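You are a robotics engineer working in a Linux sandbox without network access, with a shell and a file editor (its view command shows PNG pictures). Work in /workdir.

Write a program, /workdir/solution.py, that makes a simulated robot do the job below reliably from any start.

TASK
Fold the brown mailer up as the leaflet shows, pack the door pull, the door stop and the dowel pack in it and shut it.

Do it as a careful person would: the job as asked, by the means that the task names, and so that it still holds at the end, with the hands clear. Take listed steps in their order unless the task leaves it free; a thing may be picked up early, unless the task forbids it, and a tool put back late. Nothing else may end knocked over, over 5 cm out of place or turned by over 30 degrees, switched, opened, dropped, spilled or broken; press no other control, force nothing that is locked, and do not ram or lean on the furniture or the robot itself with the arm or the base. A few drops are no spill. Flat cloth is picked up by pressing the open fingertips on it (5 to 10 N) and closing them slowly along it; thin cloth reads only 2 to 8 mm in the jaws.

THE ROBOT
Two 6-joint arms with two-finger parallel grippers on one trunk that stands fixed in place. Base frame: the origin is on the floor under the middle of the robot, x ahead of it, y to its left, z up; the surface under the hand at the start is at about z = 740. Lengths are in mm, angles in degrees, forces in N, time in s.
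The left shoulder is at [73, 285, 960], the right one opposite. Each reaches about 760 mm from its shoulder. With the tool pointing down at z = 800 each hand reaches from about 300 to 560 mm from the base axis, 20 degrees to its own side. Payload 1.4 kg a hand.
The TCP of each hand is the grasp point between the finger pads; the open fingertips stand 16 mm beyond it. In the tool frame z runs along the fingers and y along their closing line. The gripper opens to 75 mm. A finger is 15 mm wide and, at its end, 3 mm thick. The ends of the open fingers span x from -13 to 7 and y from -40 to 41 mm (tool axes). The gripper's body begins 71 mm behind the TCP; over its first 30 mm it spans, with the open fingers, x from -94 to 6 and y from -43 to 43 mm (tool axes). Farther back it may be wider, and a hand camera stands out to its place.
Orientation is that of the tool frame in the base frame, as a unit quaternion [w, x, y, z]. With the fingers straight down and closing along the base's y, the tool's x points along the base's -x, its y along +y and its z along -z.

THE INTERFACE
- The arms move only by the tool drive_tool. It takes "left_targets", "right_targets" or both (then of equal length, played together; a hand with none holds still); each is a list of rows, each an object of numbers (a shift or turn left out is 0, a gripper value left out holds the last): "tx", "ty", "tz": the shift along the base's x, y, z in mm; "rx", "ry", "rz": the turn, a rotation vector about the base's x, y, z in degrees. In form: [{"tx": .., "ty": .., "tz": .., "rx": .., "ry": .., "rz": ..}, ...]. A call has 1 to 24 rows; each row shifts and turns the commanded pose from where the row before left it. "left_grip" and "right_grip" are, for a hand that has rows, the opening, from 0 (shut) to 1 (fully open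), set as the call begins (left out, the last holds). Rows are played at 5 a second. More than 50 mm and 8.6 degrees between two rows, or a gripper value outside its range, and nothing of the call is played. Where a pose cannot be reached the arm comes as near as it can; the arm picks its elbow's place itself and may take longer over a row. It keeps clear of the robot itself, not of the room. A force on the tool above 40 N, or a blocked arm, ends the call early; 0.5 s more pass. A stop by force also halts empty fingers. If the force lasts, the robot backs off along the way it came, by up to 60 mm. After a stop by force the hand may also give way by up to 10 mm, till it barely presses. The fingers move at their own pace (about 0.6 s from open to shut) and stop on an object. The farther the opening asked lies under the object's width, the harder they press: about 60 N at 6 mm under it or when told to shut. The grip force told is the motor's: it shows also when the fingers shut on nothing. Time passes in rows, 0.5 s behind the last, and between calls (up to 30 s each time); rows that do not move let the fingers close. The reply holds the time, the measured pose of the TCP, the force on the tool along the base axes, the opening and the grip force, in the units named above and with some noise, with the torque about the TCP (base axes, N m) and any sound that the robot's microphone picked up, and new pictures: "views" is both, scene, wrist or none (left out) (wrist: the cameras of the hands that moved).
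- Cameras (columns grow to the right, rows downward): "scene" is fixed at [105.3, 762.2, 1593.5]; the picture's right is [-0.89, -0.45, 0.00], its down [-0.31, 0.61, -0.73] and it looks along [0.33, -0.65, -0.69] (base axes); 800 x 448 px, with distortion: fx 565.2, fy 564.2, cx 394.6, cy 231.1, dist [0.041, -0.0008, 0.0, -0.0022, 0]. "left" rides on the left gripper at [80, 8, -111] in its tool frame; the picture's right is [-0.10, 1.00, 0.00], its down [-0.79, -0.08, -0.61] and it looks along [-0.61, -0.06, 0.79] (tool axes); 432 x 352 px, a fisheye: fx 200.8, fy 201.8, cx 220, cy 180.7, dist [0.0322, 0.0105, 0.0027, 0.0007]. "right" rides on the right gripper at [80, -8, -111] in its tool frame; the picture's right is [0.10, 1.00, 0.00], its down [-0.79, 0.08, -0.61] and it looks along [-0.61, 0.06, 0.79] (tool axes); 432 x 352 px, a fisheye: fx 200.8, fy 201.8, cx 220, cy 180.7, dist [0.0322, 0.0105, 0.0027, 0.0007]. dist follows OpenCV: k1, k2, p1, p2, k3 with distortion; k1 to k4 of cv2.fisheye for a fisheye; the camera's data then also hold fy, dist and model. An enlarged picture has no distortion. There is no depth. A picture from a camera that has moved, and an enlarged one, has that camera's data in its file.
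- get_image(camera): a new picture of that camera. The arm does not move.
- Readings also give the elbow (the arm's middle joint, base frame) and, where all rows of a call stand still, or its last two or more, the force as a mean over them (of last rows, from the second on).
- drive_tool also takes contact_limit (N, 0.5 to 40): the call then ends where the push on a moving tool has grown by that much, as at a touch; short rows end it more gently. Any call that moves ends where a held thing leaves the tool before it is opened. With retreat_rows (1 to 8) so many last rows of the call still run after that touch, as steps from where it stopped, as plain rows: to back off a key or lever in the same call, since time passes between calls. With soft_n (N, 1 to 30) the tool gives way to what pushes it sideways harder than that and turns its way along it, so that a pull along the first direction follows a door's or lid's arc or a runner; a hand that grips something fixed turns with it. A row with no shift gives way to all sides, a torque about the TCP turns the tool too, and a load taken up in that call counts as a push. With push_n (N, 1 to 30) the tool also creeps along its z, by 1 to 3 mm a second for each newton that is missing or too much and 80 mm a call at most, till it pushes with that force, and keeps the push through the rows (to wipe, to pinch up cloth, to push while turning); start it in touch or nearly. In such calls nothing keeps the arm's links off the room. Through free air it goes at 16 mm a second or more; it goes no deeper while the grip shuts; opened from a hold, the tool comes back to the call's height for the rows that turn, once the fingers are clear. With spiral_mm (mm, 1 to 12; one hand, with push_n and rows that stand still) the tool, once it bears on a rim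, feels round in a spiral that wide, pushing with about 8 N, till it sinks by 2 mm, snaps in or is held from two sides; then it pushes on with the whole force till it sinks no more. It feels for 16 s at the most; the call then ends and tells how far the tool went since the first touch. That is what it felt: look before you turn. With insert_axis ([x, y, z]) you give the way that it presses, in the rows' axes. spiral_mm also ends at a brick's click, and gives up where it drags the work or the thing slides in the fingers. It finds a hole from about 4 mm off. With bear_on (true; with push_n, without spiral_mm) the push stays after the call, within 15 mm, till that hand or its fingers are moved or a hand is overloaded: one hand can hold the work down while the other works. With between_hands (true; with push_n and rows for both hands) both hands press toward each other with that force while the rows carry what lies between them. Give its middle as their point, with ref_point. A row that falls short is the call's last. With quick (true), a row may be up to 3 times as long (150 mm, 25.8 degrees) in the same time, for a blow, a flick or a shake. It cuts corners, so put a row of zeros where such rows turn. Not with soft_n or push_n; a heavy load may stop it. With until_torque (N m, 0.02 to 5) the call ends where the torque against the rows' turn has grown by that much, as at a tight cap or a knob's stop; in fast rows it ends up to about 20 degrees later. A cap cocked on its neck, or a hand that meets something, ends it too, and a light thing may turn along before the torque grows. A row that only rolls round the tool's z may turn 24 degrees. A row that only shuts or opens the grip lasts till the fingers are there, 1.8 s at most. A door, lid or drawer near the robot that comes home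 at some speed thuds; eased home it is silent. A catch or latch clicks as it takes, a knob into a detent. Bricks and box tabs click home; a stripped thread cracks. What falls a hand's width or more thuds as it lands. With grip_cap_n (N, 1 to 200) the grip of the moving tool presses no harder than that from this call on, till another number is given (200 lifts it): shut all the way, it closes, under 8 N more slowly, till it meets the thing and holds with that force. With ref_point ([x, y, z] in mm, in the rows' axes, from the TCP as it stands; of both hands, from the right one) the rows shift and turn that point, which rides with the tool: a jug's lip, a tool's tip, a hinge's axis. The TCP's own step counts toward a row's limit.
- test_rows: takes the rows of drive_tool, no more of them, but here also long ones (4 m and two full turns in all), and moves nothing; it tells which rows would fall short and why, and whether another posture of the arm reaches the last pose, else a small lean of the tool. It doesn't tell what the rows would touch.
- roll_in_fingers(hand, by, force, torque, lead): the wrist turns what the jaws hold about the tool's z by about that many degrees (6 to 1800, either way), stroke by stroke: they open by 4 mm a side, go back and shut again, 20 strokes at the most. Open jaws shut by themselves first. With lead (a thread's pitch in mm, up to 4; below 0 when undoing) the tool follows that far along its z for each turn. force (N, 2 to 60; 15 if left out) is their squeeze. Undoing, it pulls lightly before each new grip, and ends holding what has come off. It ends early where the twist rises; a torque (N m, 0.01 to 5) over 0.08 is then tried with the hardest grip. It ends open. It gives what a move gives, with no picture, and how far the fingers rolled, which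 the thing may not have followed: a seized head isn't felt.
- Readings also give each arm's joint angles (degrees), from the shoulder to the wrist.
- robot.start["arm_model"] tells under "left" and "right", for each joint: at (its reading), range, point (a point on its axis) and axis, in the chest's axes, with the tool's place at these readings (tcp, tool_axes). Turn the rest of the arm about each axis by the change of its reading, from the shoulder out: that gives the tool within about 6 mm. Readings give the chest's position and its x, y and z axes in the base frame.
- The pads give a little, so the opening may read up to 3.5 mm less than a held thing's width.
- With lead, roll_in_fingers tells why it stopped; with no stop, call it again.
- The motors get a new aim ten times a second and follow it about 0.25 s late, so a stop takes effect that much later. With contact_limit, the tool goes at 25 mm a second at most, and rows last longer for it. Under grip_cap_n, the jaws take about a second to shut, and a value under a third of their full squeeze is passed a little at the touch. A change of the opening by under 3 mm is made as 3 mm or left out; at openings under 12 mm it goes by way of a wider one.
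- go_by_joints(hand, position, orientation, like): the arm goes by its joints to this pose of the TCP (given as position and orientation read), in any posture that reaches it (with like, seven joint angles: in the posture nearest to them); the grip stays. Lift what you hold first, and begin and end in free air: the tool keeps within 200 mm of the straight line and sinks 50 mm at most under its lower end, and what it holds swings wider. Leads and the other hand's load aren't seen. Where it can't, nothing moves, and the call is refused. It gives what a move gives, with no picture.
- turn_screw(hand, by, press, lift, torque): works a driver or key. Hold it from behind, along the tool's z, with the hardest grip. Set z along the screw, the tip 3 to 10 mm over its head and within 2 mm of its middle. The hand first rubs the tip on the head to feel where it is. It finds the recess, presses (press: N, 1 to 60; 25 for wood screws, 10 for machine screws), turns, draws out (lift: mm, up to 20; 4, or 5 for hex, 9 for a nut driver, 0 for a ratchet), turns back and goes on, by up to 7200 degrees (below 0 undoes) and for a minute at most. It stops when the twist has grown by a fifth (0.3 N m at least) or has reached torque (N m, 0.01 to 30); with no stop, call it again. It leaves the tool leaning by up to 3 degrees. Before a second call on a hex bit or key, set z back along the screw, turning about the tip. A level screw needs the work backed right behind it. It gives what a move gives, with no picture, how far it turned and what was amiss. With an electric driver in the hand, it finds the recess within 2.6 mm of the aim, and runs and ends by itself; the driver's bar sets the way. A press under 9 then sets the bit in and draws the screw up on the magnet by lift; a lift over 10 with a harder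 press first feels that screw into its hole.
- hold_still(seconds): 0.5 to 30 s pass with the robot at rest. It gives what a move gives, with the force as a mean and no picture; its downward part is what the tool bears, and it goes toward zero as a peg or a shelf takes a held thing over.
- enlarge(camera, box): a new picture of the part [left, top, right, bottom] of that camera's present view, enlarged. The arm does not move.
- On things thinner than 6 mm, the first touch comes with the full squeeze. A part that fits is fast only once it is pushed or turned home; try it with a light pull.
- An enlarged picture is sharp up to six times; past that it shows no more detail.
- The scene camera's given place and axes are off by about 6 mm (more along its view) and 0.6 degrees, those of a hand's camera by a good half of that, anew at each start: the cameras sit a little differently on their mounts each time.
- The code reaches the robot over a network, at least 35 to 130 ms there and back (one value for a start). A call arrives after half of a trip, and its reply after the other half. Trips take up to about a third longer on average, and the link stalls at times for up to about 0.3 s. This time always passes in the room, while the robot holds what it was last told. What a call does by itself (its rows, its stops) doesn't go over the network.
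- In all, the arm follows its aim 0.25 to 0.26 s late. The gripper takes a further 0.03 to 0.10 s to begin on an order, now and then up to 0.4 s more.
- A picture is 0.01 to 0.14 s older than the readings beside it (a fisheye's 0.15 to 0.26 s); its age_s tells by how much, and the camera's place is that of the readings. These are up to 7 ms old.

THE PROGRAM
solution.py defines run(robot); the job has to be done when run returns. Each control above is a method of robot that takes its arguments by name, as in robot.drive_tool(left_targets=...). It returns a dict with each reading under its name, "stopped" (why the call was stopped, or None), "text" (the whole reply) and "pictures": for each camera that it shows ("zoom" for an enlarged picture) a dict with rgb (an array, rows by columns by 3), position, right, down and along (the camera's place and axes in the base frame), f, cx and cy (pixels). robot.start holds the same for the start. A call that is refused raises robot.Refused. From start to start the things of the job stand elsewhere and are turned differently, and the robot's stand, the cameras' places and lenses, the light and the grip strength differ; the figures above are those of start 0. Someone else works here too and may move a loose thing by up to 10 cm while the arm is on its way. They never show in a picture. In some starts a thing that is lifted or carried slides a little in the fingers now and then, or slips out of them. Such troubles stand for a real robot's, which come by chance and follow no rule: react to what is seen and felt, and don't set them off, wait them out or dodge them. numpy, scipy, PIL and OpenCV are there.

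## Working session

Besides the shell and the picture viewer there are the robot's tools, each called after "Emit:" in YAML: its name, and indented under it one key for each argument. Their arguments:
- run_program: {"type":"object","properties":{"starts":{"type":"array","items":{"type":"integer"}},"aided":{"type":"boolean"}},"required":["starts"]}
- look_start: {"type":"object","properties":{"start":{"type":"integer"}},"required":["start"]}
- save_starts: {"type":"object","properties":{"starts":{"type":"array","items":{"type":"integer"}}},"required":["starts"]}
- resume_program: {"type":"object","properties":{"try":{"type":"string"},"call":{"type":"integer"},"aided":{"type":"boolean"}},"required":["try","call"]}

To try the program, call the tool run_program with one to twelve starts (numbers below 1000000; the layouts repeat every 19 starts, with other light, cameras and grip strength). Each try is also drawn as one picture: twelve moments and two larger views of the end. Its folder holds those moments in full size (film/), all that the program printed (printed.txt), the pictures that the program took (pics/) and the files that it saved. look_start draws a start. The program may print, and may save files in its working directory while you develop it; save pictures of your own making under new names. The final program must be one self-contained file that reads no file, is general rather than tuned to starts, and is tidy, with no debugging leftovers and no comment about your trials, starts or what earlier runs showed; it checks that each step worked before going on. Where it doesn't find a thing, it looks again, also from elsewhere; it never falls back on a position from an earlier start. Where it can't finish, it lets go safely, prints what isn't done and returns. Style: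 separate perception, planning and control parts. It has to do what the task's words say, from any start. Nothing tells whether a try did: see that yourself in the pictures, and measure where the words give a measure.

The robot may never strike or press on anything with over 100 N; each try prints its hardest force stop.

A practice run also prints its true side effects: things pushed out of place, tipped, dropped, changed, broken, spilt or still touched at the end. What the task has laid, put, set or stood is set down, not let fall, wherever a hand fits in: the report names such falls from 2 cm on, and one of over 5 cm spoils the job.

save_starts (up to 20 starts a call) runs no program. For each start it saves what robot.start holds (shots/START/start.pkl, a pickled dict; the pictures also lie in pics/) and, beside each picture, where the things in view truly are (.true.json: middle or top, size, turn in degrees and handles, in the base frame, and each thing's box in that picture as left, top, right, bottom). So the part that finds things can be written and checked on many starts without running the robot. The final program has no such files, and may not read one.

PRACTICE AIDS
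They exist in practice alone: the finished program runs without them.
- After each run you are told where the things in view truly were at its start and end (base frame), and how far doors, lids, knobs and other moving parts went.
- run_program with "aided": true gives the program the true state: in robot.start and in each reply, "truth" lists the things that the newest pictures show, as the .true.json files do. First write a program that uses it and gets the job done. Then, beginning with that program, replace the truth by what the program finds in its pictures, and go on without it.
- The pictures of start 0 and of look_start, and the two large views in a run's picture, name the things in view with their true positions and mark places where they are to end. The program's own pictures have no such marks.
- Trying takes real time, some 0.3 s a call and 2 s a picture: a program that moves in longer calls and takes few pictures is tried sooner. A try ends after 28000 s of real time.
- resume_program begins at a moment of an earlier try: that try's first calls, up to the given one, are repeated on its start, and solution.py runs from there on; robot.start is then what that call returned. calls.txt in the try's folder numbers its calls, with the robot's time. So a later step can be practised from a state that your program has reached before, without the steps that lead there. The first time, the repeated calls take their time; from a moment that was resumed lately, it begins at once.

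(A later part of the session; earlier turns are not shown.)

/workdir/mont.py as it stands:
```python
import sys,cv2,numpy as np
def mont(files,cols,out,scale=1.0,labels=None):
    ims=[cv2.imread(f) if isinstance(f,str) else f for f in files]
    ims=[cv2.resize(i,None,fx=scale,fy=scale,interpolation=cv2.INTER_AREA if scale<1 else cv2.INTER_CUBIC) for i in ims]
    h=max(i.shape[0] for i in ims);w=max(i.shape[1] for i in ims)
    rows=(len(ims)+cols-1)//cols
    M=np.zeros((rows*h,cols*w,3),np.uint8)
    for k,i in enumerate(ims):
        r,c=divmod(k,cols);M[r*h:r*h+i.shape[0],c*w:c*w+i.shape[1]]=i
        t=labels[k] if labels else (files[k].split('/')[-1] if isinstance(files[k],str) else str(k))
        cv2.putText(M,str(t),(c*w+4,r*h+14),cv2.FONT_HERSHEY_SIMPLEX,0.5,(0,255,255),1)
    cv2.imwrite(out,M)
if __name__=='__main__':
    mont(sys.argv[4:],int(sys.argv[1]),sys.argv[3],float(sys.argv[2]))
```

Emit:
run_program:
  starts: [2]
  aided: true

```text
start 2: the program ran to its end; ended at 0 s after 7 calls; force stops 0; side effects: none; picture: runs/002_start2/film.png
truly, at the start (base frame, mm): brown mailer middle [381.0, -34.0, 741.0], turned 21.0 degrees; door pull middle [468.0, 334.0, 748.0], turned 106.0 degrees; brown mailer inside top [380.0, -30.0, 743.0], turned 21.0 degrees; door stop middle [218.0, -373.0, 748.0], turned -53.0 degrees; dowel pack middle [570.0, -373.0, 748.0], turned -101.0 degrees; brown mailer left front ear middle [293.0, -175.0, 741.0], turned to -0.0 degrees (shut 90.0, open 0.0); brown mailer left back ear middle [220.0, 9.0, 741.0], turned to 0.0 degrees (shut 90.0, open 0.0); brown mailer back wall middle [344.0, 60.0, 741.0], turned to -0.0 degrees (shut 90.0, open 0.0); brown mailer left lid wing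 middle [192.0, 107.0, 741.0], turned to 0.0 degrees (shut 90.0, open 0.0); brown mailer lid middle [308.0, 152.0, 741.0], turned to -0.0 degrees (shut 90.0, open 0.0); brown mailer front wall middle [418.0, -128.0, 741.0], turned to 0.0 degrees (shut 90.0, open 0.0); brown mailer left outer wall middle [246.0, -87.0, 741.0], turned to 0.0 degrees (shut 90.0, open 0.0); brown mailer left wall top middle [209.0, -102.0, 741.0], turned to 0.0 degrees (shut 90.0, open 0.0); brown mailer left inner wall middle [172.0, -116.0, 741.0], turned to 0.0 degrees (shut 90.0, open 0.0); brown mailer tuck flap middle [274.0, 240.0, 741.0], turned to -0.0 degrees (shut 90.0, open 0.0); brown mailer right back ear middle [470.0, 107.0, 741.0], turned to 0.0 degrees (shut 90.0, open 0.0)
truly, at the end (base frame, mm): brown mailer middle [381.0, -34.0, 741.0], turned 21.0 degrees; door pull middle [468.0, 334.0, 748.0], turned 106.0 degrees; brown mailer inside top [380.0, -30.0, 743.0], turned 21.0 degrees; door stop middle [218.0, -373.0, 748.0], turned -53.0 degrees; dowel pack middle [570.0, -373.0, 748.0], turned -101.0 degrees; brown mailer left front ear middle [293.0, -175.0, 741.0], turned to -0.0 degrees (shut 90.0, open 0.0); brown mailer left back ear middle [220.0, 9.0, 741.0], turned to 0.0 degrees (shut 90.0, open 0.0); brown mailer back wall middle [344.0, 60.0, 741.0], turned to -0.0 degrees (shut 90.0, open 0.0); brown mailer left lid wing middle [192.0, 107.0, 741.0], turned to 0.0 degrees (shut 90.0, open 0.0); brown mailer lid middle [308.0, 152.0, 741.0], turned to -0.0 degrees (shut 90.0, open 0.0); brown mailer front wall middle [418.0, -128.0, 741.0], turned to 0.0 degrees (shut 90.0, open 0.0); brown mailer left outer wall middle [246.0, -87.0, 741.0], turned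 to 0.0 degrees (shut 90.0, open 0.0); brown mailer left wall top middle [209.0, -102.0, 741.0], turned to 0.0 degrees (shut 90.0, open 0.0); brown mailer left inner wall middle [172.0, -116.0, 741.0], turned to 0.0 degrees (shut 90.0, open 0.0); brown mailer tuck flap middle [274.0, 240.0, 741.0], turned to -0.0 degrees (shut 90.0, open 0.0); brown mailer right back ear middle [470.0, 107.0, 741.0], turned to 0.0 degrees (shut 90.0, open 0.0)
truly, parts that move: brown mailer left front ear turns from 90 (shut) to 0 (open) degrees: -0 at the start, -0 to -0 on the way, -0 at the end; brown mailer left back ear turns from 90 (shut) to 0 (open) degrees: 0 at the start, 0 to 0 on the way, 0 at the end; brown mailer back wall turns from 90 (shut) to 0 (open) degrees: -0 at the start, -0 to -0 on the way, -0 at the end; brown mailer left lid wing turns from 90 (shut) to 0 (open) degrees: 0 at the start, 0 to 0 on the way, 0 at the end; brown mailer lid turns from 90 (shut) to 0 (open) degrees: -0 at the start, -0 to -0 on the way, -0 at the end; brown mailer front wall turns from 90 (shut) to 0 (open) degrees: 0 at the start, 0 to 0 on the way, 0 at the end; brown mailer left outer wall turns from 90 (shut) to 0 (open) degrees: 0 at the start, 0 to 0 on the way, 0 at the end; brown mailer left wall top turns from 90 (shut) to 0 (open) degrees: 0 at the start, 0 to 0 on the way, 0 at the end
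], 'size': [110.0, 30.0, 17.0], 'yaw': -53.0, 'tilt': 0, 'foot_top_z': [740.0, 757.0]}
{'name': 'dowel pack', 'centre': [570.0, -373.0, 748.0], 'size': [80.0, 45.0, 16.0], 'yaw': -101.0, 'tilt': 0, 'foot_top_z': [740.0, 756.0]}
{'name': 'brown mailer left front ear', 'centre': [293.0, -175.0, 741.0], 'handles': [[270.0, -180.0, 741.0]], 'moves': 'turns', 'axis': [-0.36, 0.93, 0.0], 'pivot': [320.0, -167.0, 741.0], 'now': -0.0, 'shut_open': [90.0, 0.0]}
{'name': 'brown mailer left back ear', 'centre': [220.0, 9.0, 741.0], 'handles': [[200.0, -3.0, 741.0]], 'moves': 'turns', 'axis': [-0.36, 0.93, 0.0], 'pivot': [246.0, 22.0, 741.0], 'now': 0.0, 'shut_open': [90.0, 0.0]}
{'name': 'brown mailer back wall', 'centre': [344.0, 60.0, 741.0], 'moves': 'turns', 'axis': [0.93, 0.36, 0.0], 'pivot': [358.0, 25.0, 741.0], 'now': -0.0, 'shut_open': [90.0, 0.0]}
{'name': 'brown mailer left lid wing', 'centre': [192.0, 107.0, 741.0], 'handles': [[161.0, 108.0, 741.0]], 'moves': 'turns', 'axis': [-0.36, 0.93, 0.0], 'pivot': [219.0, 115.0, 741.0], 'now': 0.0, 'shut_open': [90.0, 0.0]}
{'name': 'brown mailer lid', 'centre': [308.0, 152.0, 741.0], 'moves': 'turns', 'axis': [0.93, 0.36, 0.0], 'pivot': [331.0, 93.0, 741.0], 'now': -0.0, 'shut_open': [90.0, 0.0]}
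{'name': 'brown mailer front wall', 'centre': [418.0, -128.0, 741.0], 'moves': 'turns', 'axis': [-0.93, -0.36, 0.0], 'pivot': [404.0, -94.0, 741.0], 'now': 0.0, 'shut_open': [90.0, 0.0]}
{'name': 'brown mailer left outer wall', 'centre': [246.0, -87.0, 741.0], 'moves': 'turns', 'axis': [-0.36, 0.93, 0.0], 'pivot': [280.0, -74.0, 741.0], 'now': 0.0, 'shut_open': [90.0, 0.0]}
{'name': 'brown mailer left wall top', 'centre': [209.0, -102.0, 741.0], 'moves': 'turns', 'axis': [-0.36, 0.93, 0.0], 'pivot': [212.0, -100.0, 741.0], 'now': 0.0, 'shut_open': [90.0, 0.0]}
{'name': 'brown mailer left inner wall', 'centre': [172.0, -116.0, 741.0], 'handles': [[146.0, -126.0, 741.0]], 'moves': 'turns', 'axis': [-0.36, 0.93, 0.0], 'pivot': [206.0, -103.0, 741.0], 'now': 0.0, 'shut_open': [90.0, 0.0]}
{'name': 'brown mailer tuck flap', 'centre': [274.0, 240.0, 741.0], 'handles': [[265.0, 264.0, 741.0]], 'moves': 'turns', 'axis': [0.93, 0.36, 0.0], 'pivot': [286.0, 209.0, 741.0], 'now': -0.0, 'shut_open': [90.0, 0.0]}
{'name': 'brown mailer right back ear', 'centre': [470.0, 107.0, 741.0], 'handles': [[492.0, 112.0, 741.0]], 'moves': 'turns', 'axis': [0.36, -0.93, 0.0], 'pivot': [442.0, 98.0, 741.0], 'now': 0.0, 'shut_open': [90.0, 0.0]}
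```

```bash
cd /workdir; ls -R runs/002_start2; head -c 3000 runs/002_start2/printed.txt; python3 mont.py 2 1.0 tmp/a.png runs/002_start2/pics/*zoom*.png
```

```text
runs/002_start2:
calls.txt
film
film.png
pics
printed.txt
solution.py

runs/002_start2/film:
00_0s.png
01_0s.png
02_0s.png
03_0s.png
04_0s.png
05_0s.png
06_0s.png
07_0s.png
08_0s.png
09_0s.png
10_0s.png
11_0s.png

runs/002_start2/pics:
000_left.json
000_left.png
000_right.json
000_right.png
000_scene.json
000_scene.png
001_zoom.json
001_zoom.png
002_zoom.json
002_zoom.png
003_zoom.json
003_zoom.png
004_zoom.json
004_zoom.png
005_zoom.json
005_zoom.png
006_zoom.json
006_zoom.png
007_zoom.json
007_zoom.png
1.41 times; it has an f, cx and cy of its own
{'position': array([ 257.5,  986.3, 1093.3]), 'right': array([-0.9788, -0.2049,  0.    ]), 'down': array([-0.0539,  0.2573, -0.9648]), 'along': array([ 0.1977, -0.9444, -0.2629]), 'f': 862.8, 'cx': 583.1, 'cy': 142.7, 'age_s': 0.06, 'rgb': (448, 800, 3)}
3.22 times; it has an f, cx and cy of its own
{'position': array([ 257.5,  986.3, 1093.3]), 'right': array([-0.9788, -0.2049,  0.    ]), 'down': array([-0.0539,  0.2573, -0.9648]), 'along': array([ 0.1977, -0.9444, -0.2629]), 'f': 1964.4, 'cx': 1327.7, 'cy': 163.5, 'age_s': 0.054, 'rgb': (448, 800, 3)}
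3.20 times; it has an f, cx and cy of its own
{'position': array([ 257.5,  986.3, 1093.3]), 'right': array([-0.9788, -0.2049,  0.    ]), 'down': array([-0.0539,  0.2573, -0.9648]), 'along': array([ 0.1977, -0.9444, -0.2629]), 'f': 1956.2, 'cx': 1064.9, 'cy': 259.3, 'age_s': 0.057, 'rgb': (448, 800, 3)}
3.22 times; it has an f, cx and cy of its own
{'position': array([ 257.5,  986.3, 1093.3]), 'right': array([-0.9788, -0.2049,  0.    ]), 'down': array([-0.0539,  0.2573, -0.9648]), 'along': array([ 0.1977, -0.9444, -0.2629]), 'f': 1963.2, 'cx': 1223.3, 'cy': -91.9, 'age_s': 0.041, 'rgb': (448, 800, 3)}
3.20 times; it has an f, cx and cy of its own
{'position': array([ 257.5,  986.3, 1093.3]), 'right': array([-0.9788, -0.2049,  0.    ]), 'down': array([-0.0539,  0.2573, -0.9648]), 'along': array([ 0.1977, -0.9444, -0.2629]), 'f': 1953.9, 'cx': 875.1, 'cy': 99.5, 'age_s': 0.044, 'rgb': (448, 800, 3)}
3.51 times; it has an f, cx and cy of its own
{'position': array([ 257.5,  986.3, 1093.3]), 'right': array([-0.9788, -0.2049,  0.    ]), 'down': array([-0.0539,  0.2573, -0.9648]), 'along': array([ 0.1977, -0.9444, -0.2629]), 'f': 2143.5, 'cx': 1195.3, 'cy': -308.4, 'age_s': 0.094, 'rgb': (448, 800, 3)}
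2.64 times; it has an f, cx and cy of its own
{'position': array([ 257.5,  986.3, 1093.3]), 'right': array([-0.9788, -0.2049,  0.    ]), 'down': array([-0.0539,  0.2573, -0.9648]), 'along': array([ 0.1977, -0.9444, -0.2629]), 'f': 1611.0, 'cx': 254.2, 'cy': 2.7, 'age_s': 0.078, 'rgb': (448, 800, 3)}
{'name': 'brown mailer', 'centre': [381.0, -34.0, 741.0], 'size': [216.0, 128.0, 3.0], 'yaw': 21.0, 'tilt': 0, 'foot_top_z': [740.0, 743.0]}
{'name': 'door pull', 'centre': [468.0, 334.0, 748.0], 'size': [130.0, 34.0, 16.0], 'yaw': 106.0, 'tilt': 0, 'foot_top_z': [740.0, 756.0]}
{'name': 'brown mailer inside', 'top': [380.0, -30.0, 743.0], 'size': [172.0, 101.0], 'yaw': 21.0}
{'name': 'door stop', 'centre': [218.0, -373.0, 748.0], 'size': [110.0, 30.0, 17.0], 'yaw': -53.0, 'tilt': 0, 'foot_top_z': [740.0, 757.0]}
{'name': 'dowel pack', 'centre': [570.0, -373.0, 748.0], 'size': [80.0, 45.0, 16.0], 'yaw': -101.0, 'tilt': 0, 'foot_top_z': [740.0, 756.0]}
{'name': 'brown mailer left front ear', 'centre': [293.0, -175.0, 741.0], 'handles': [[270.0, -180.0, 741.0]], 'moves': 'turns', 'axis': [-0.36, 0.93, 0.0], 'pivot': [320.0, -167.0, 741.0], 'now': -0.0, 'shut_open': [90
```

View /workdir/tmp/a.png

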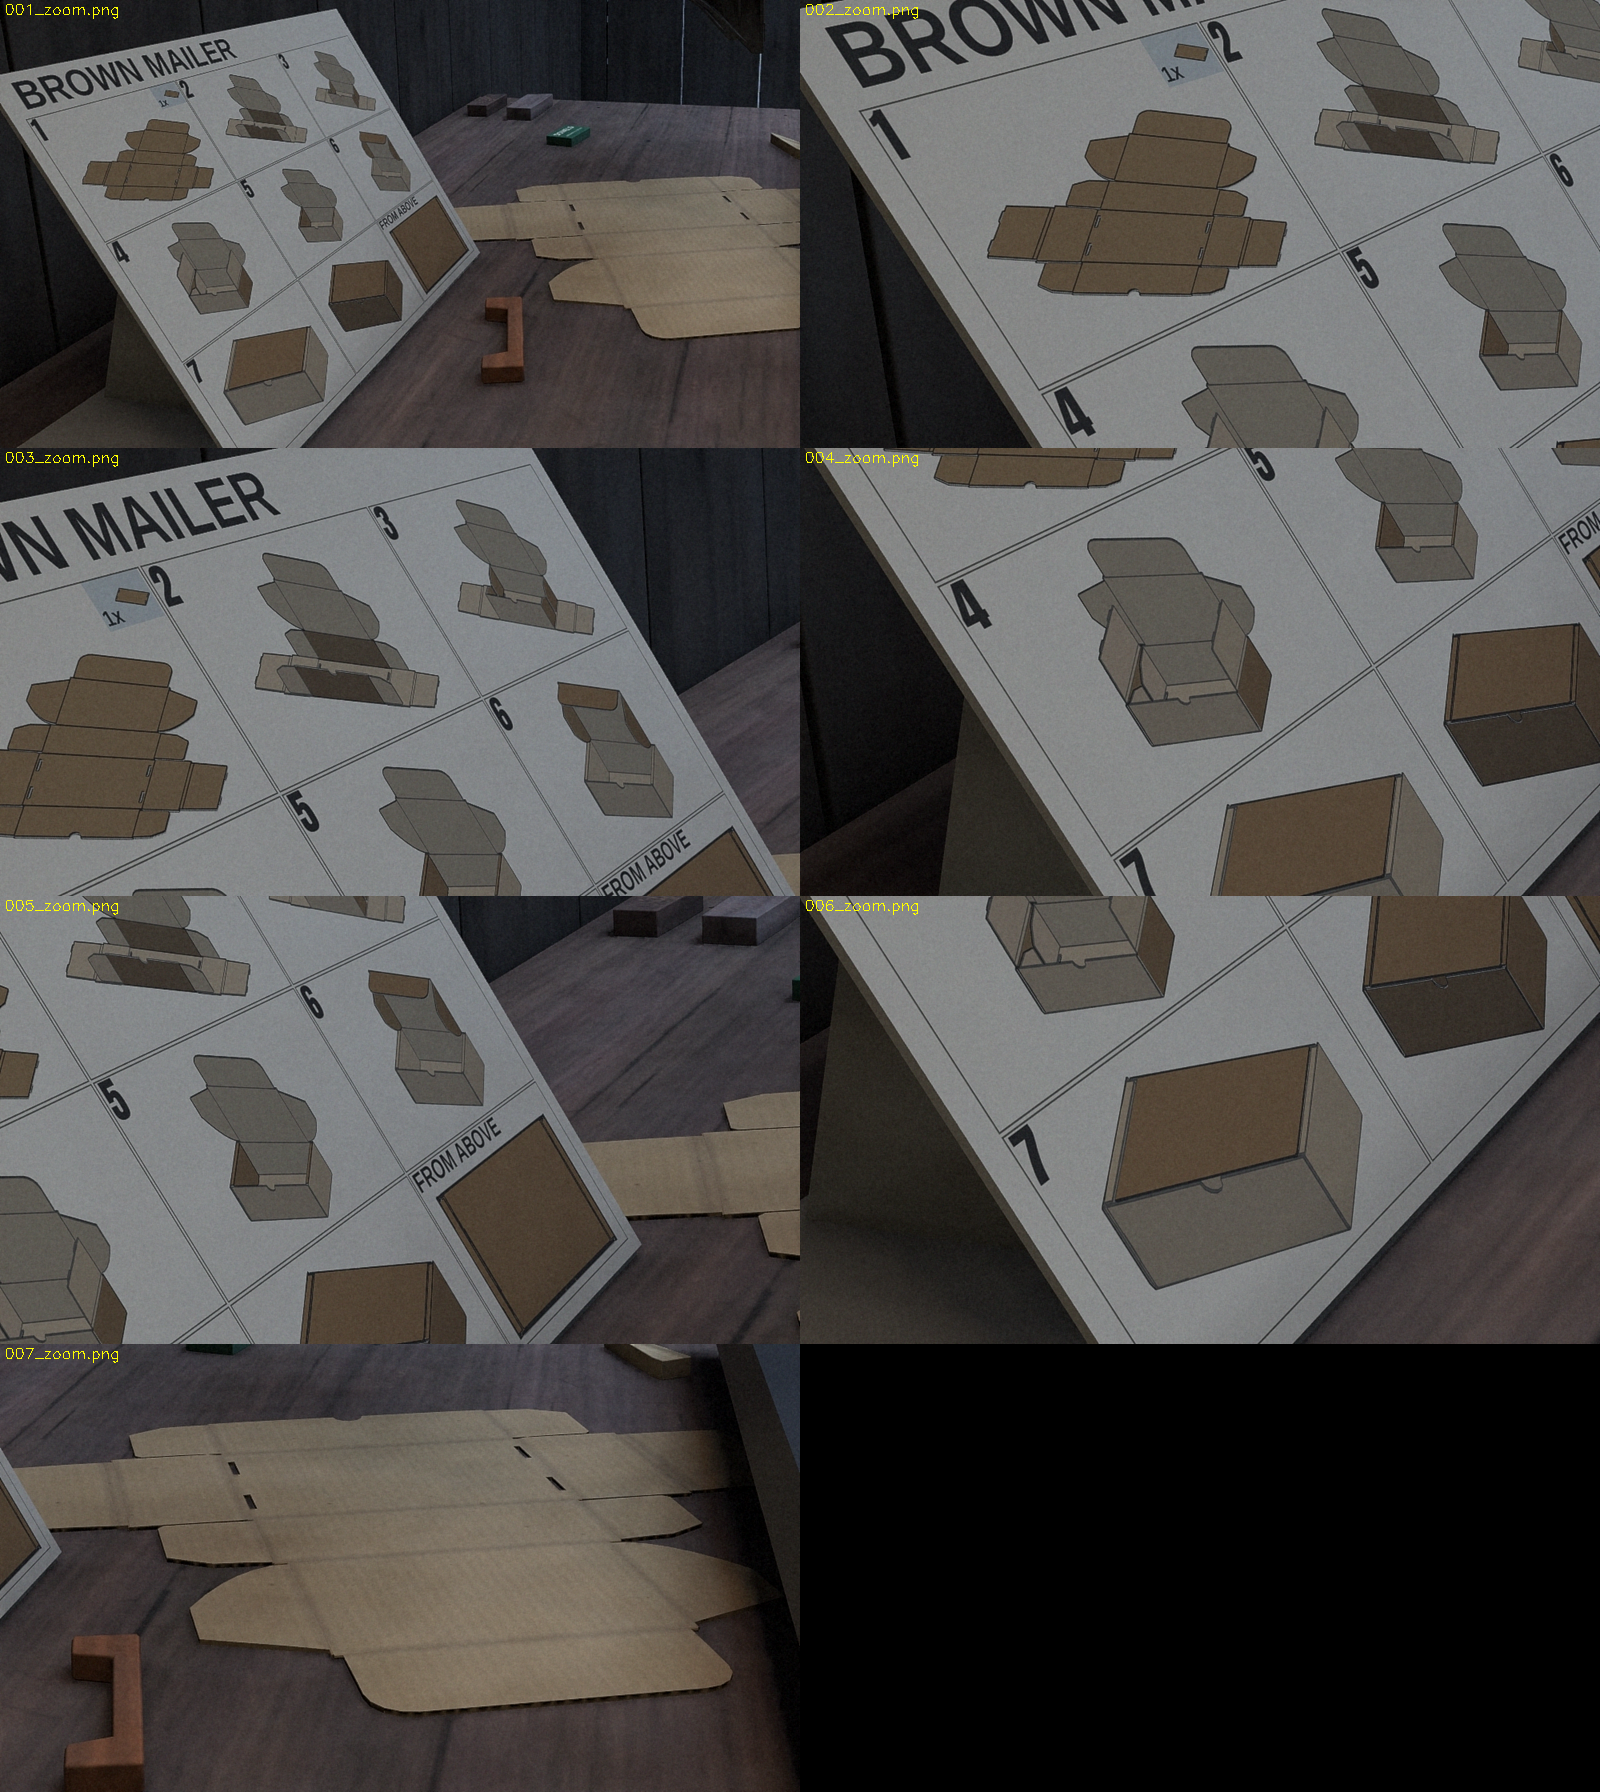

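```bash
cd /workdir
python3 - <<'E'
import json,numpy as np,collections
acc=collections.defaultdict(list)
for s in range(19):
    T={}
    for c in ['scene','left','right']:
        for t in json.load(open(f'shots/{s}/pics/000_{c}.true.json'))['things']: T[t['name']]=t
    m=T['brown mailer'];c=np.array(m['centre'][:2])
    # refine yaw from all far points
    a=np.radians(m['yaw']);R=np.array([[np.cos(a),np.sin(a)],[-np.sin(a),np.cos(a)]])
    for n,t in T.items():
        if 'pivot' in t:
            acc[n].append(np.r_[R@(np.array(t['pivot'][:2])-c),R@(np.array(t['centre'][:2])-c),R@(np.array(t['handles'][0][:2])-c) if 'handles' in t else [0,0]])
for n,v in sorted(acc.items()): print(n,len(v),np.mean(v,0).round(1))
E
python3 mont.py 2 2.0 tmp/a.png shots/4/pics/000_left.png shots/4/pics/000_right.png shots/10/pics/000_left.png shots/14/pics/000_right.png
```

```text
brown mailer back wall 16 [-1.000e-01  6.400e+01  1.000e-01  1.006e+02  0.000e+00  0.000e+00]
brown mailer front wall 17 [ 0.000e+00 -6.390e+01 -1.000e-01 -1.003e+02  0.000e+00  0.000e+00]
brown mailer left back ear 12 [-105.1  101.2 -134.1   99.  -157.1   95.1]
brown mailer left front ear 15 [-105.1 -101.2 -133.8  -99.  -157.1  -95. ]
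brown mailer left inner wall 14 [-1.882e+02  2.000e-01 -2.242e+02  0.000e+00 -2.525e+02  3.000e-01]
brown mailer left lid wing 9 [ -97.   197.7 -124.7  199.9 -153.4  212.5]
brown mailer left outer wall 16 [-1.085e+02  1.000e-01 -1.450e+02  1.000e-01  0.000e+00  0.000e+00]
brown mailer left wall top 16 [-1.813e+02  1.000e-01 -1.849e+02  1.000e-01  0.000e+00  0.000e+00]
brown mailer lid 8 [ -0.2 137.   -0.4 199.5   0.    0. ]
brown mailer right back ear 14 [105.  101.1 133.9  99.1 156.9  95.2]
brown mailer right front ear 14 [ 104.7 -101.1  133.7  -99.   156.9  -95.1]
brown mailer right inner wall 13 [ 1.879e+02 -2.000e-01  2.240e+02 -1.000e-01  2.522e+02 -1.000e-01]
brown mailer right lid wing 9 [ 97.2 197.6 124.8 199.5 153.3 212.1]
brown mailer right outer wall 14 [108.3   0.  144.8  -0.    0.    0. ]
brown mailer right wall top 14 [ 1.813e+02  0.000e+00  1.848e+02 -1.000e-01  0.000e+00  0.000e+00]
brown mailer tuck flap 7 [-2.000e-01  2.614e+02 -0.000e+00  2.945e+02 -0.000e+00  3.196e+02]
```

View /workdir/tmp/a.png

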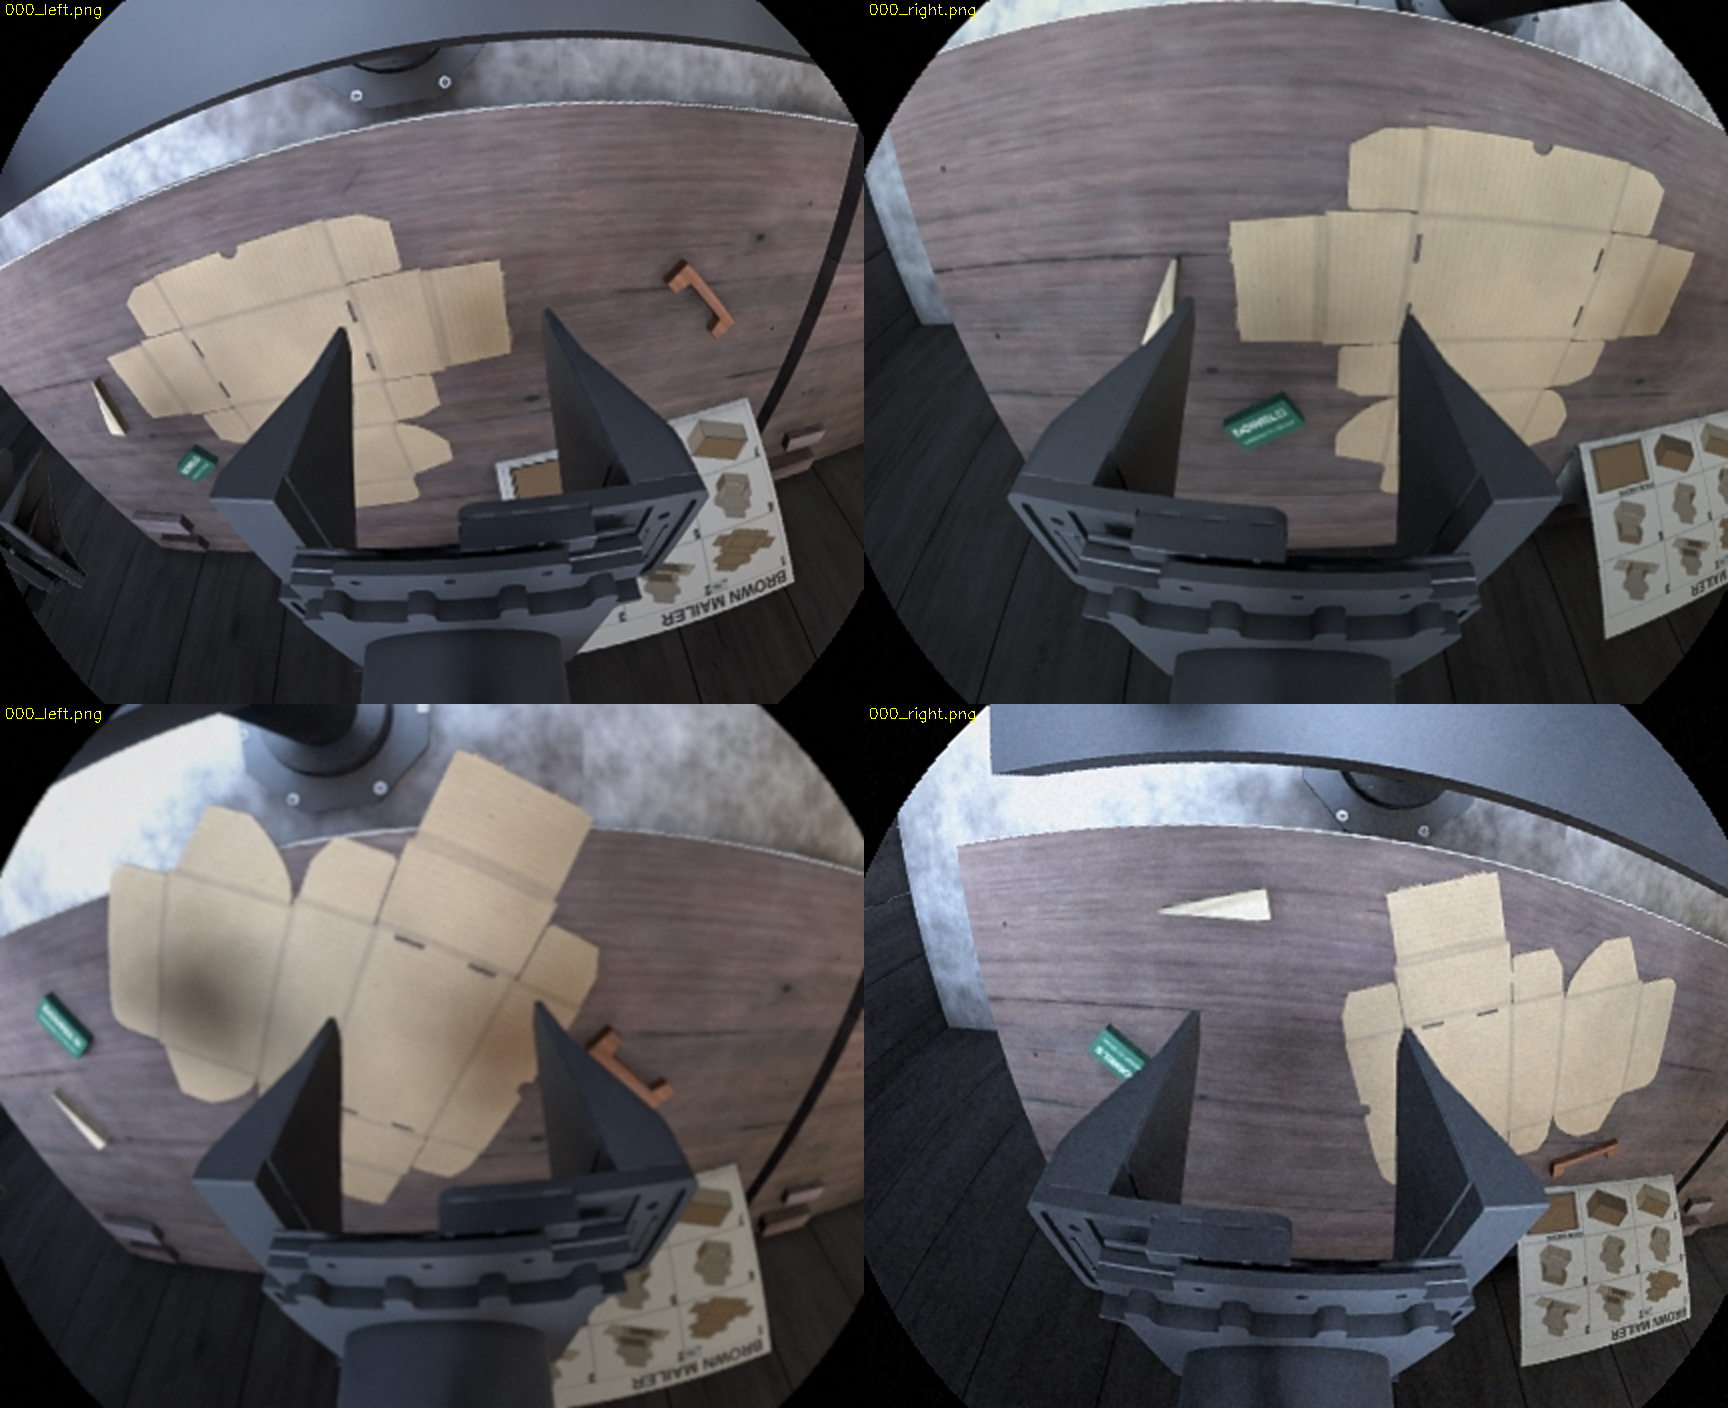

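```bash
cd /workdir; cat > geo.py <<'E'
import numpy as np, cv2, pickle, json
from scipy.spatial.transform import Rotation as Rot
def project(p,P):
    P=np.asarray(P,float)
    d=P-np.asarray(p['position'])
    x=d@np.asarray(p['right']);y=d@np.asarray(p['down']);z=d@np.asarray(p['along'])
    fy=p.get('fy',p['f'])
    if p.get('model')=='fisheye':
        r=np.hypot(x,y)+1e-9;th=np.arctan2(r,z);k=p['dist'];t2=th*th
        td=th*(1+t2*(k[0]+t2*(k[1]+t2*(k[2]+t2*k[3]))))
        u=p['cx']+p['f']*td*x/r;v=p['cy']+fy*td*y/r
        ok=th<1.4
    else:
        ok=z>1;z=np.maximum(z,1);a=x/z;b=y/z
        if p.get('model')=='radial':
            k1,k2,p1,p2,k3=p['dist'];r2=a*a+b*b;g=1+r2*(k1+r2*(k2+r2*k3));ok&=r2<1.5
            a,b=a*g+2*p1*a*b+p2*(r2+2*a*a),b*g+p1*(r2+2*b*b)+2*p2*a*b
        u=p['cx']+p['f']*a;v=p['cy']+fy*b
    return np.stack([u,v],-1),ok
def topview(p,z=740,x0=50,x1=1050,y0=-800,y1=800,res=2.0):
    xs=np.arange(x1,x0,-res);ys=np.arange(y1,y0,-res)
    X,Y=np.meshgrid(xs,ys,indexing='ij')
    uv,ok=project(p,np.stack([X,Y,np.full_like(X,z)],-1))
    uv[~ok]=-10
    return cv2.remap(p['rgb'],uv[...,0].astype('f4'),uv[...,1].astype('f4'),cv2.INTER_LINEAR)
def start(s): return pickle.load(open(f'/workdir/shots/{s}/start.pkl','rb'))
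def truth(s):
    T={}
    for c in ['scene','left','right']:
        for t in json.load(open(f'/workdir/shots/{s}/pics/000_{c}.true.json'))['things']: T[t['name']]=t
    return T
def loadpic(png):
    p=json.load(open(png[:-4]+'.json'));p['rgb']=cv2.imread(png)[...,::-1].copy();return p
E
python3 - <<'E'
from geo import *
from mont import mont
ims=[]
for s in range(19):
    d=start(s)
    im=topview(d['pictures']['scene'],res=4,x0=0,x1=1100,y0=-900,y1=900)[...,::-1].copy()
    im=np.clip(im*1.4,0,255).astype('u1')
    for x in range(0,1100,200): cv2.line(im,(0,int((1100-x)/4)),(450,int((1100-x)/4)),(0,160,0),1)
    for y in range(-800,900,400): cv2.line(im,(int((900-y)/4),0),(int((900-y)/4),275),(0,160,0),1)
    ims.append(im)
mont(ims,4,'tmp/a.png')
E
```

```text
(no output)
```

View /workdir/tmp/a.png

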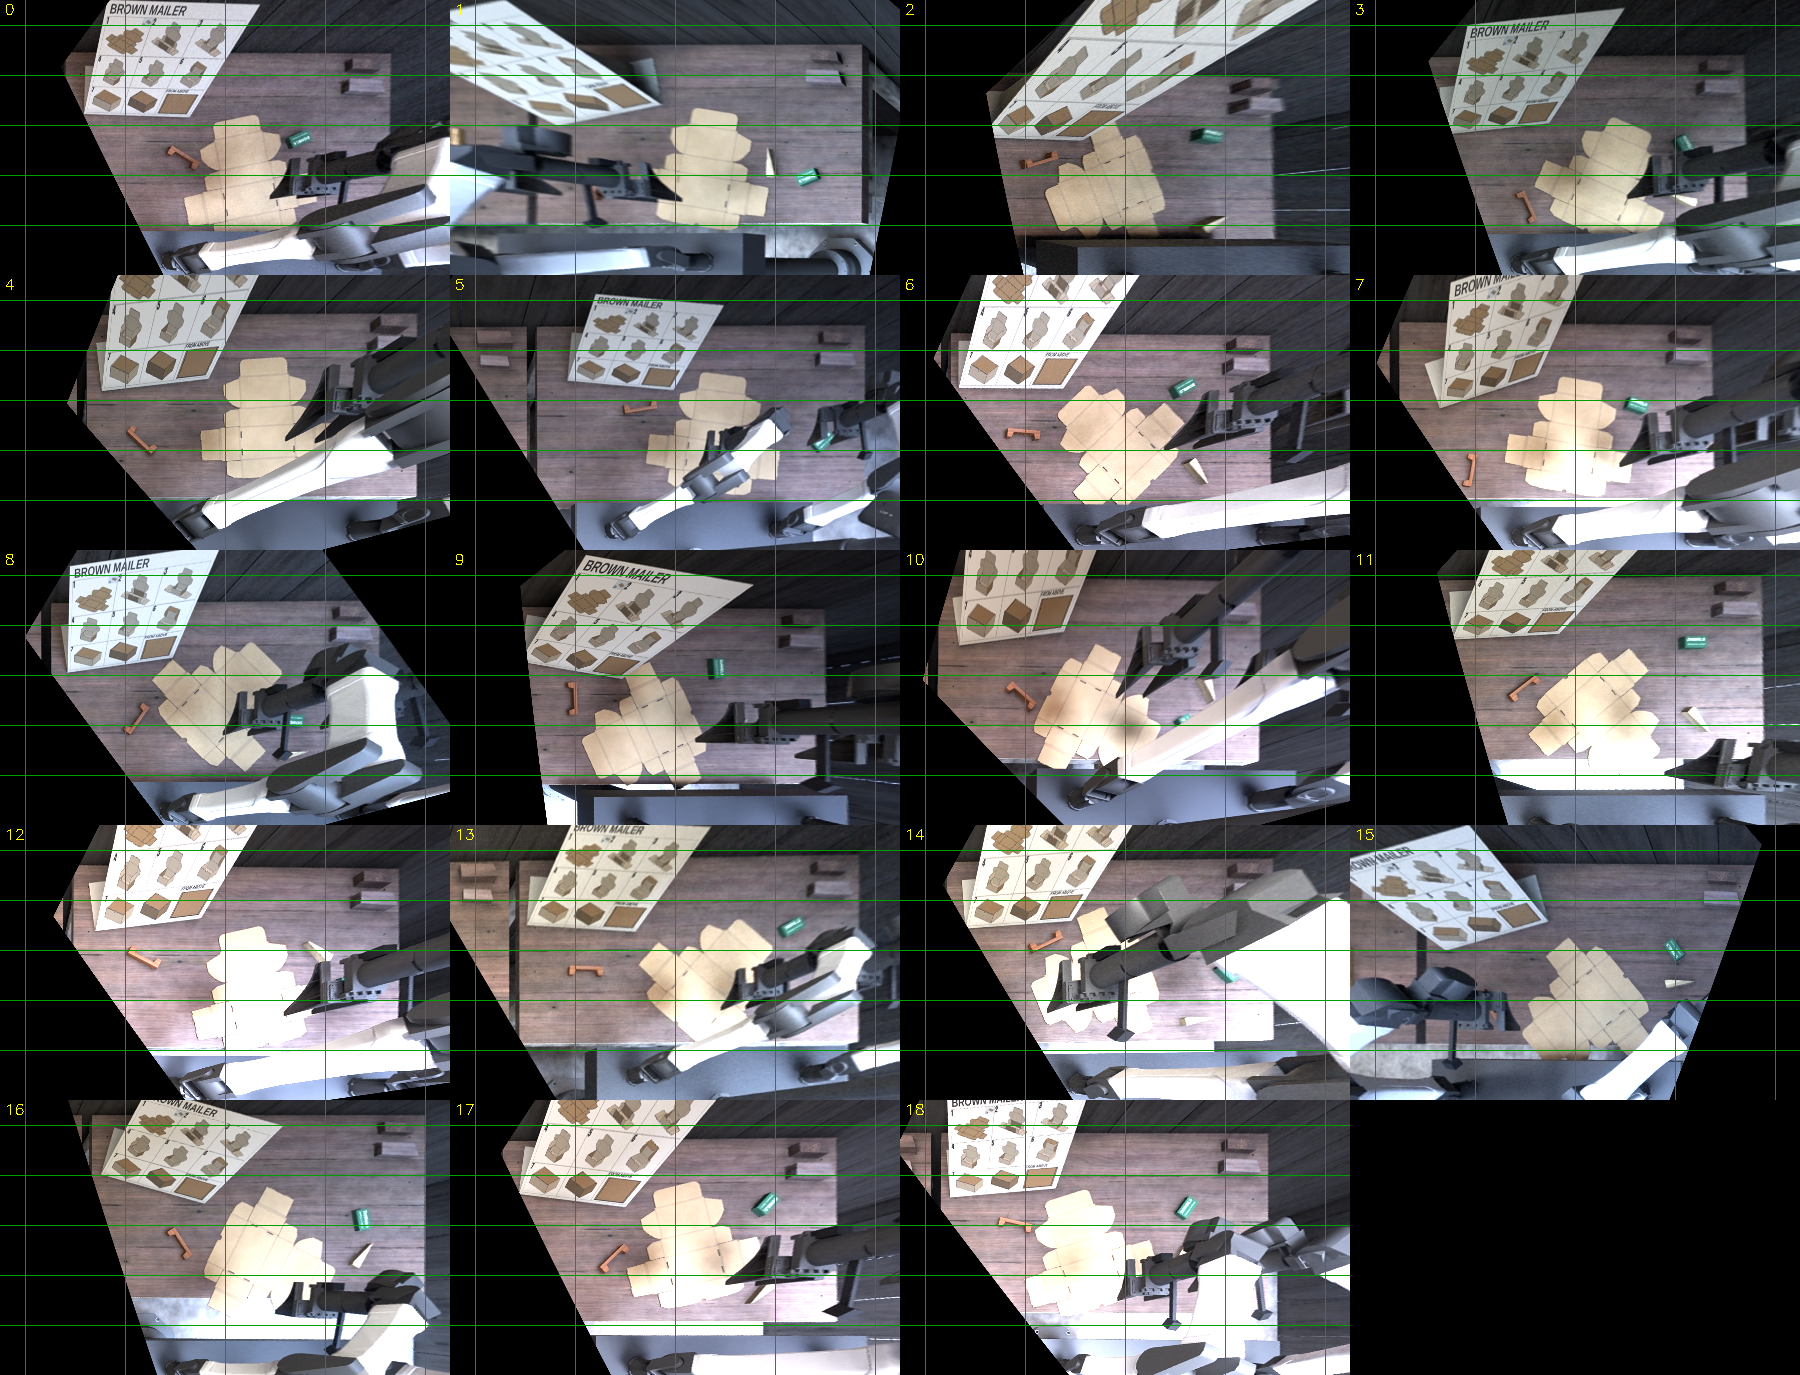

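```bash
cd /workdir; cat > kin.py <<'E'
import numpy as np
from scipy.spatial.transform import Rotation as Rot
J=[0,1,3,4,5,6]
def rodr(a,t):
    x,y,z=a;c,s=np.cos(t),np.sin(t);C=1-c
    return np.array([[c+x*x*C,x*y*C-z*s,x*z*C+y*s],[y*x*C+z*s,c+y*y*C,y*z*C-x*s],[z*x*C-y*s,z*y*C+x*s,c+z*z*C]])
class Kin:
    def __init__(s,m,chest=(0,0,960.)):
        s.at=np.array(m['at'])[J];s.rng=np.array(m['range'])[J]
        s.pt=np.array(m['point'])[J]+chest;a=np.array(m['axis'])[J];s.ax=a/np.linalg.norm(a,axis=1)[:,None]
        s.tcp=np.array(m['tcp'])+chest;s.R0=Rot.from_matrix(np.array(m['tool_axes']).T).as_matrix()
    def fk(s,q,full=False):
        R=np.eye(3);t=np.zeros(3);pts=[];axs=[]
        for i in range(6):
            pts.append(R@s.pt[i]+t);axs.append(R@s.ax[i])
            Ri=rodr(s.ax[i],np.radians(q[i]-s.at[i]))
            t=t+R@(s.pt[i]-Ri@s.pt[i]);R=R@Ri
        p=R@s.tcp+t;R=R@s.R0
        return (p,R,np.array(pts),np.array(axs)) if full else (p,R)
    def ik(s,p,R,q0=None,it=60):
        q=np.array(s.at if q0 is None else q0,float)
        for _ in range(it):
            p1,R1,pts,axs=s.fk(q,True)
            e=np.r_[p-p1,200*Rot.from_matrix(R@R1.T).as_rotvec()]
            if np.linalg.norm(e)<0.05:break
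            Jm=np.c_[np.cross(axs,p1-pts),200*axs].T
            dq=np.degrees(Jm.T@np.linalg.solve(Jm@Jm.T+100*np.eye(6),e))
            dq*=min(1,25/np.abs(dq).max())
            q=np.clip(q+dq,s.rng[:,0],s.rng[:,1])
        return q,np.linalg.norm(e)
def frame(z,x):
    z=np.array(z,float);z/=np.linalg.norm(z);x=np.array(x,float);x-=z*(x@z);x/=np.linalg.norm(x)
    return np.c_[x,np.cross(z,x),z]
E
python3 - <<'E'
from kin import *
from geo import *
d=start(7)
for h in ['left','right']:
    k=Kin(d['arm_model'][h])
    p,R,pts,axs=k.fk(np.array([0,0,90,0,90,0]),True);print(h,p.round(1),R.round(3),pts.round(1),axs.round(3),sep='\n')
k=Kin(d['arm_model']['right'])
for z in (756,850,950,1050):
  print('z',z)
  for r in range(100,700,50):
    out=[]
    for tilt in range(-60,100,10):
        t=np.radians(tilt);R=frame([np.sin(t),0,-np.cos(t)],[-np.cos(t),0,-np.sin(t)])
        q,e=k.ik(np.array([60+r,-300,z]),R,[0,30,80,40,90,0])
        out.append('%4d'%tilt if e<1 else '   .')
    print(r,''.join(out))
E
```

```text
left
[ 565.3  299.9 1239.9]
[[ 0. -0.  1.]
 [ 0.  1.  0.]
 [-1.  0.  0.]]
[[  60.   300.   919.1]
 [  80.   300.   960. ]
 [  80.   299.9 1224.1]
 [ 325.   300.  1284. ]
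 [ 399.   300.  1323.4]
 [ 434.3  300.  1283.9]]
[[ 0.  0. -1.]
 [ 0.  1.  0.]
 [ 0.  1.  0.]
 [ 0.  1.  0.]
 [-0. -0.  1.]
 [-1. -0. -0.]]
right
[ 565.3 -300.  1240. ]
[[-0.  0.  1.]
 [ 0.  1. -0.]
 [-1.  0. -0.]]
[[  60.  -300.   919.1]
 [  80.  -299.9  960. ]
 [  80.  -300.  1224. ]
 [ 325.  -300.  1284. ]
 [ 399.  -300.1 1323.5]
 [ 434.3 -300.  1284. ]]
[[ 0.  0.  1.]
 [ 0.  1.  0.]
 [ 0.  1.  0.]
 [ 0.  1.  0.]
 [-0.  0. -1.]
 [ 1. -0. -0.]]
z 756
100  -60 -50 -40 -30 -20 -10   0  10   .   .   .   .   .   .   .   .
150  -60 -50 -40 -30 -20 -10   0  10  20   .   .   .   .   .   .   .
200  -60 -50 -40 -30 -20 -10   0  10  20  30   .   .   .   .   .   .
250    . -50 -40 -30 -20 -10   0  10  20  30  40   .   .   .   .   .
300    .   . -40 -30 -20 -10   0  10  20  30  40  50   .   .   .   .
350    .   .   . -30 -20 -10   0  10  20  30  40  50  60   .   .   .
400    .   .   .   . -20 -10   0  10  20  30  40  50  60   .   .   .
450    .   .   .   .   . -10   0  10  20  30  40  50  60  70   .   .
500    .   .   .   .   .   .   .  10  20  30  40  50  60  70   .   .
550    .   .   .   .   .   .   .   .  20  30  40  50  60  70  80   .
600    .   .   .   .   .   .   .   .   .  30  40  50  60  70  80  90
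650    .   .   .   .   .   .   .   .   .   .  40  50  60  70  80  90
z 850
100  -60 -50 -40 -30 -20 -10   0  10  20  30   .   .   .   .   .   .
150  -60 -50 -40 -30 -20 -10   0  10  20  30  40   .   .   .   .   .
200    . -50 -40 -30 -20 -10   0  10  20  30  40   .   .   .   .   .
250    .   . -40 -30 -20 -10   0  10  20  30  40  50   .   .   .   .
300    .   .   . -30 -20 -10   0  10  20  30  40  50  60   .   .   .
350    .   .   .   . -20 -10   0  10  20  30  40  50  60  70   .   .
400    .   .   .   .   . -10   0  10  20  30  40  50  60  70   .   .
450    .   .   .   .   .   .   0  10  20  30  40  50  60  70  80   .
500    .   .   .   .   .   .   .  10  20  30  40  50  60  70  80   .
550    .   .   .   .   .   .   .   .  20  30  40  50  60  70  80  90
600    .   .   .   .   .   .   .   .   .  30  40  50  60  70  80  90
650    .   .   .   .   .   .   .   .   .   .   .  50  60  70  80  90
z 950
100    .   .   . -30 -20 -10   0  10  20  30  40  50   .   .   .   .
150    .   .   . -30 -20 -10   0  10  20  30  40  50   .   .   .   .
200    .   .   .   . -20 -10   0  10  20  30  40  50  60  70   .   .
250    .   .   .   . -20 -10   0  10  20  30  40  50  60  70   .   .
300    .   .   .   .   . -10   0  10  20  30  40  50  60  70  80   .
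350    .   .   .   .   .   .   0  10  20  30  40  50  60  70  80  90
400    .   .   .   .   .   .   0  10  20  30  40  50  60  70  80  90
450    .   .   .   .   .   .   .  10  20  30  40  50  60  70  80  90
500    .   .   .   .   .   .   .   .  20  30  40  50  60  70  80  90
550    .   .   .   .   .   .   .   .   .  30  40  50  60  70  80  90
600    .   .   .   .   .   .   .   .   .   .  40  50  60  70  80  90
650    .   .   .   .   .   .   .   .   .   .   .  50  60  70  80  90
z 1050
100    .   .   .   .   .   .   .   .  20  30  40  50  60   .   .   .
150    .   .   .   .   .   .   .  10  20  30  40  50  60  70   .   .
200    .   .   .   .   .   .   .  10  20  30  40  50  60  70  80   .
250    .   .   .   .   .   .   .  10  20  30  40  50  60  70  80  90
300    .   .   .   .   .   .   .  10  20  30  40  50  60  70  80  90
350    .   .   .   .   .   .   .  10  20  30  40  50  60  70  80  90
400    .   .   .   .   .   .   .   .  20  30  40  50  60  70  80  90
450    .   .   .   .   .   .   .   .  20  30  40  50  60  70  80  90
500    .   .   .   .   .   .   .   .   .  30  40  50  60  70  80  90
550    .   .   .   .   .   .   .   .   .   .  40  50  60  70  80  90
600    .   .   .   .   .   .   .   .   .   .   .  50  60  70  80  90
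650    .   .   .   .   .   .   .   .   .   .   .   .  60  70  80  90
```

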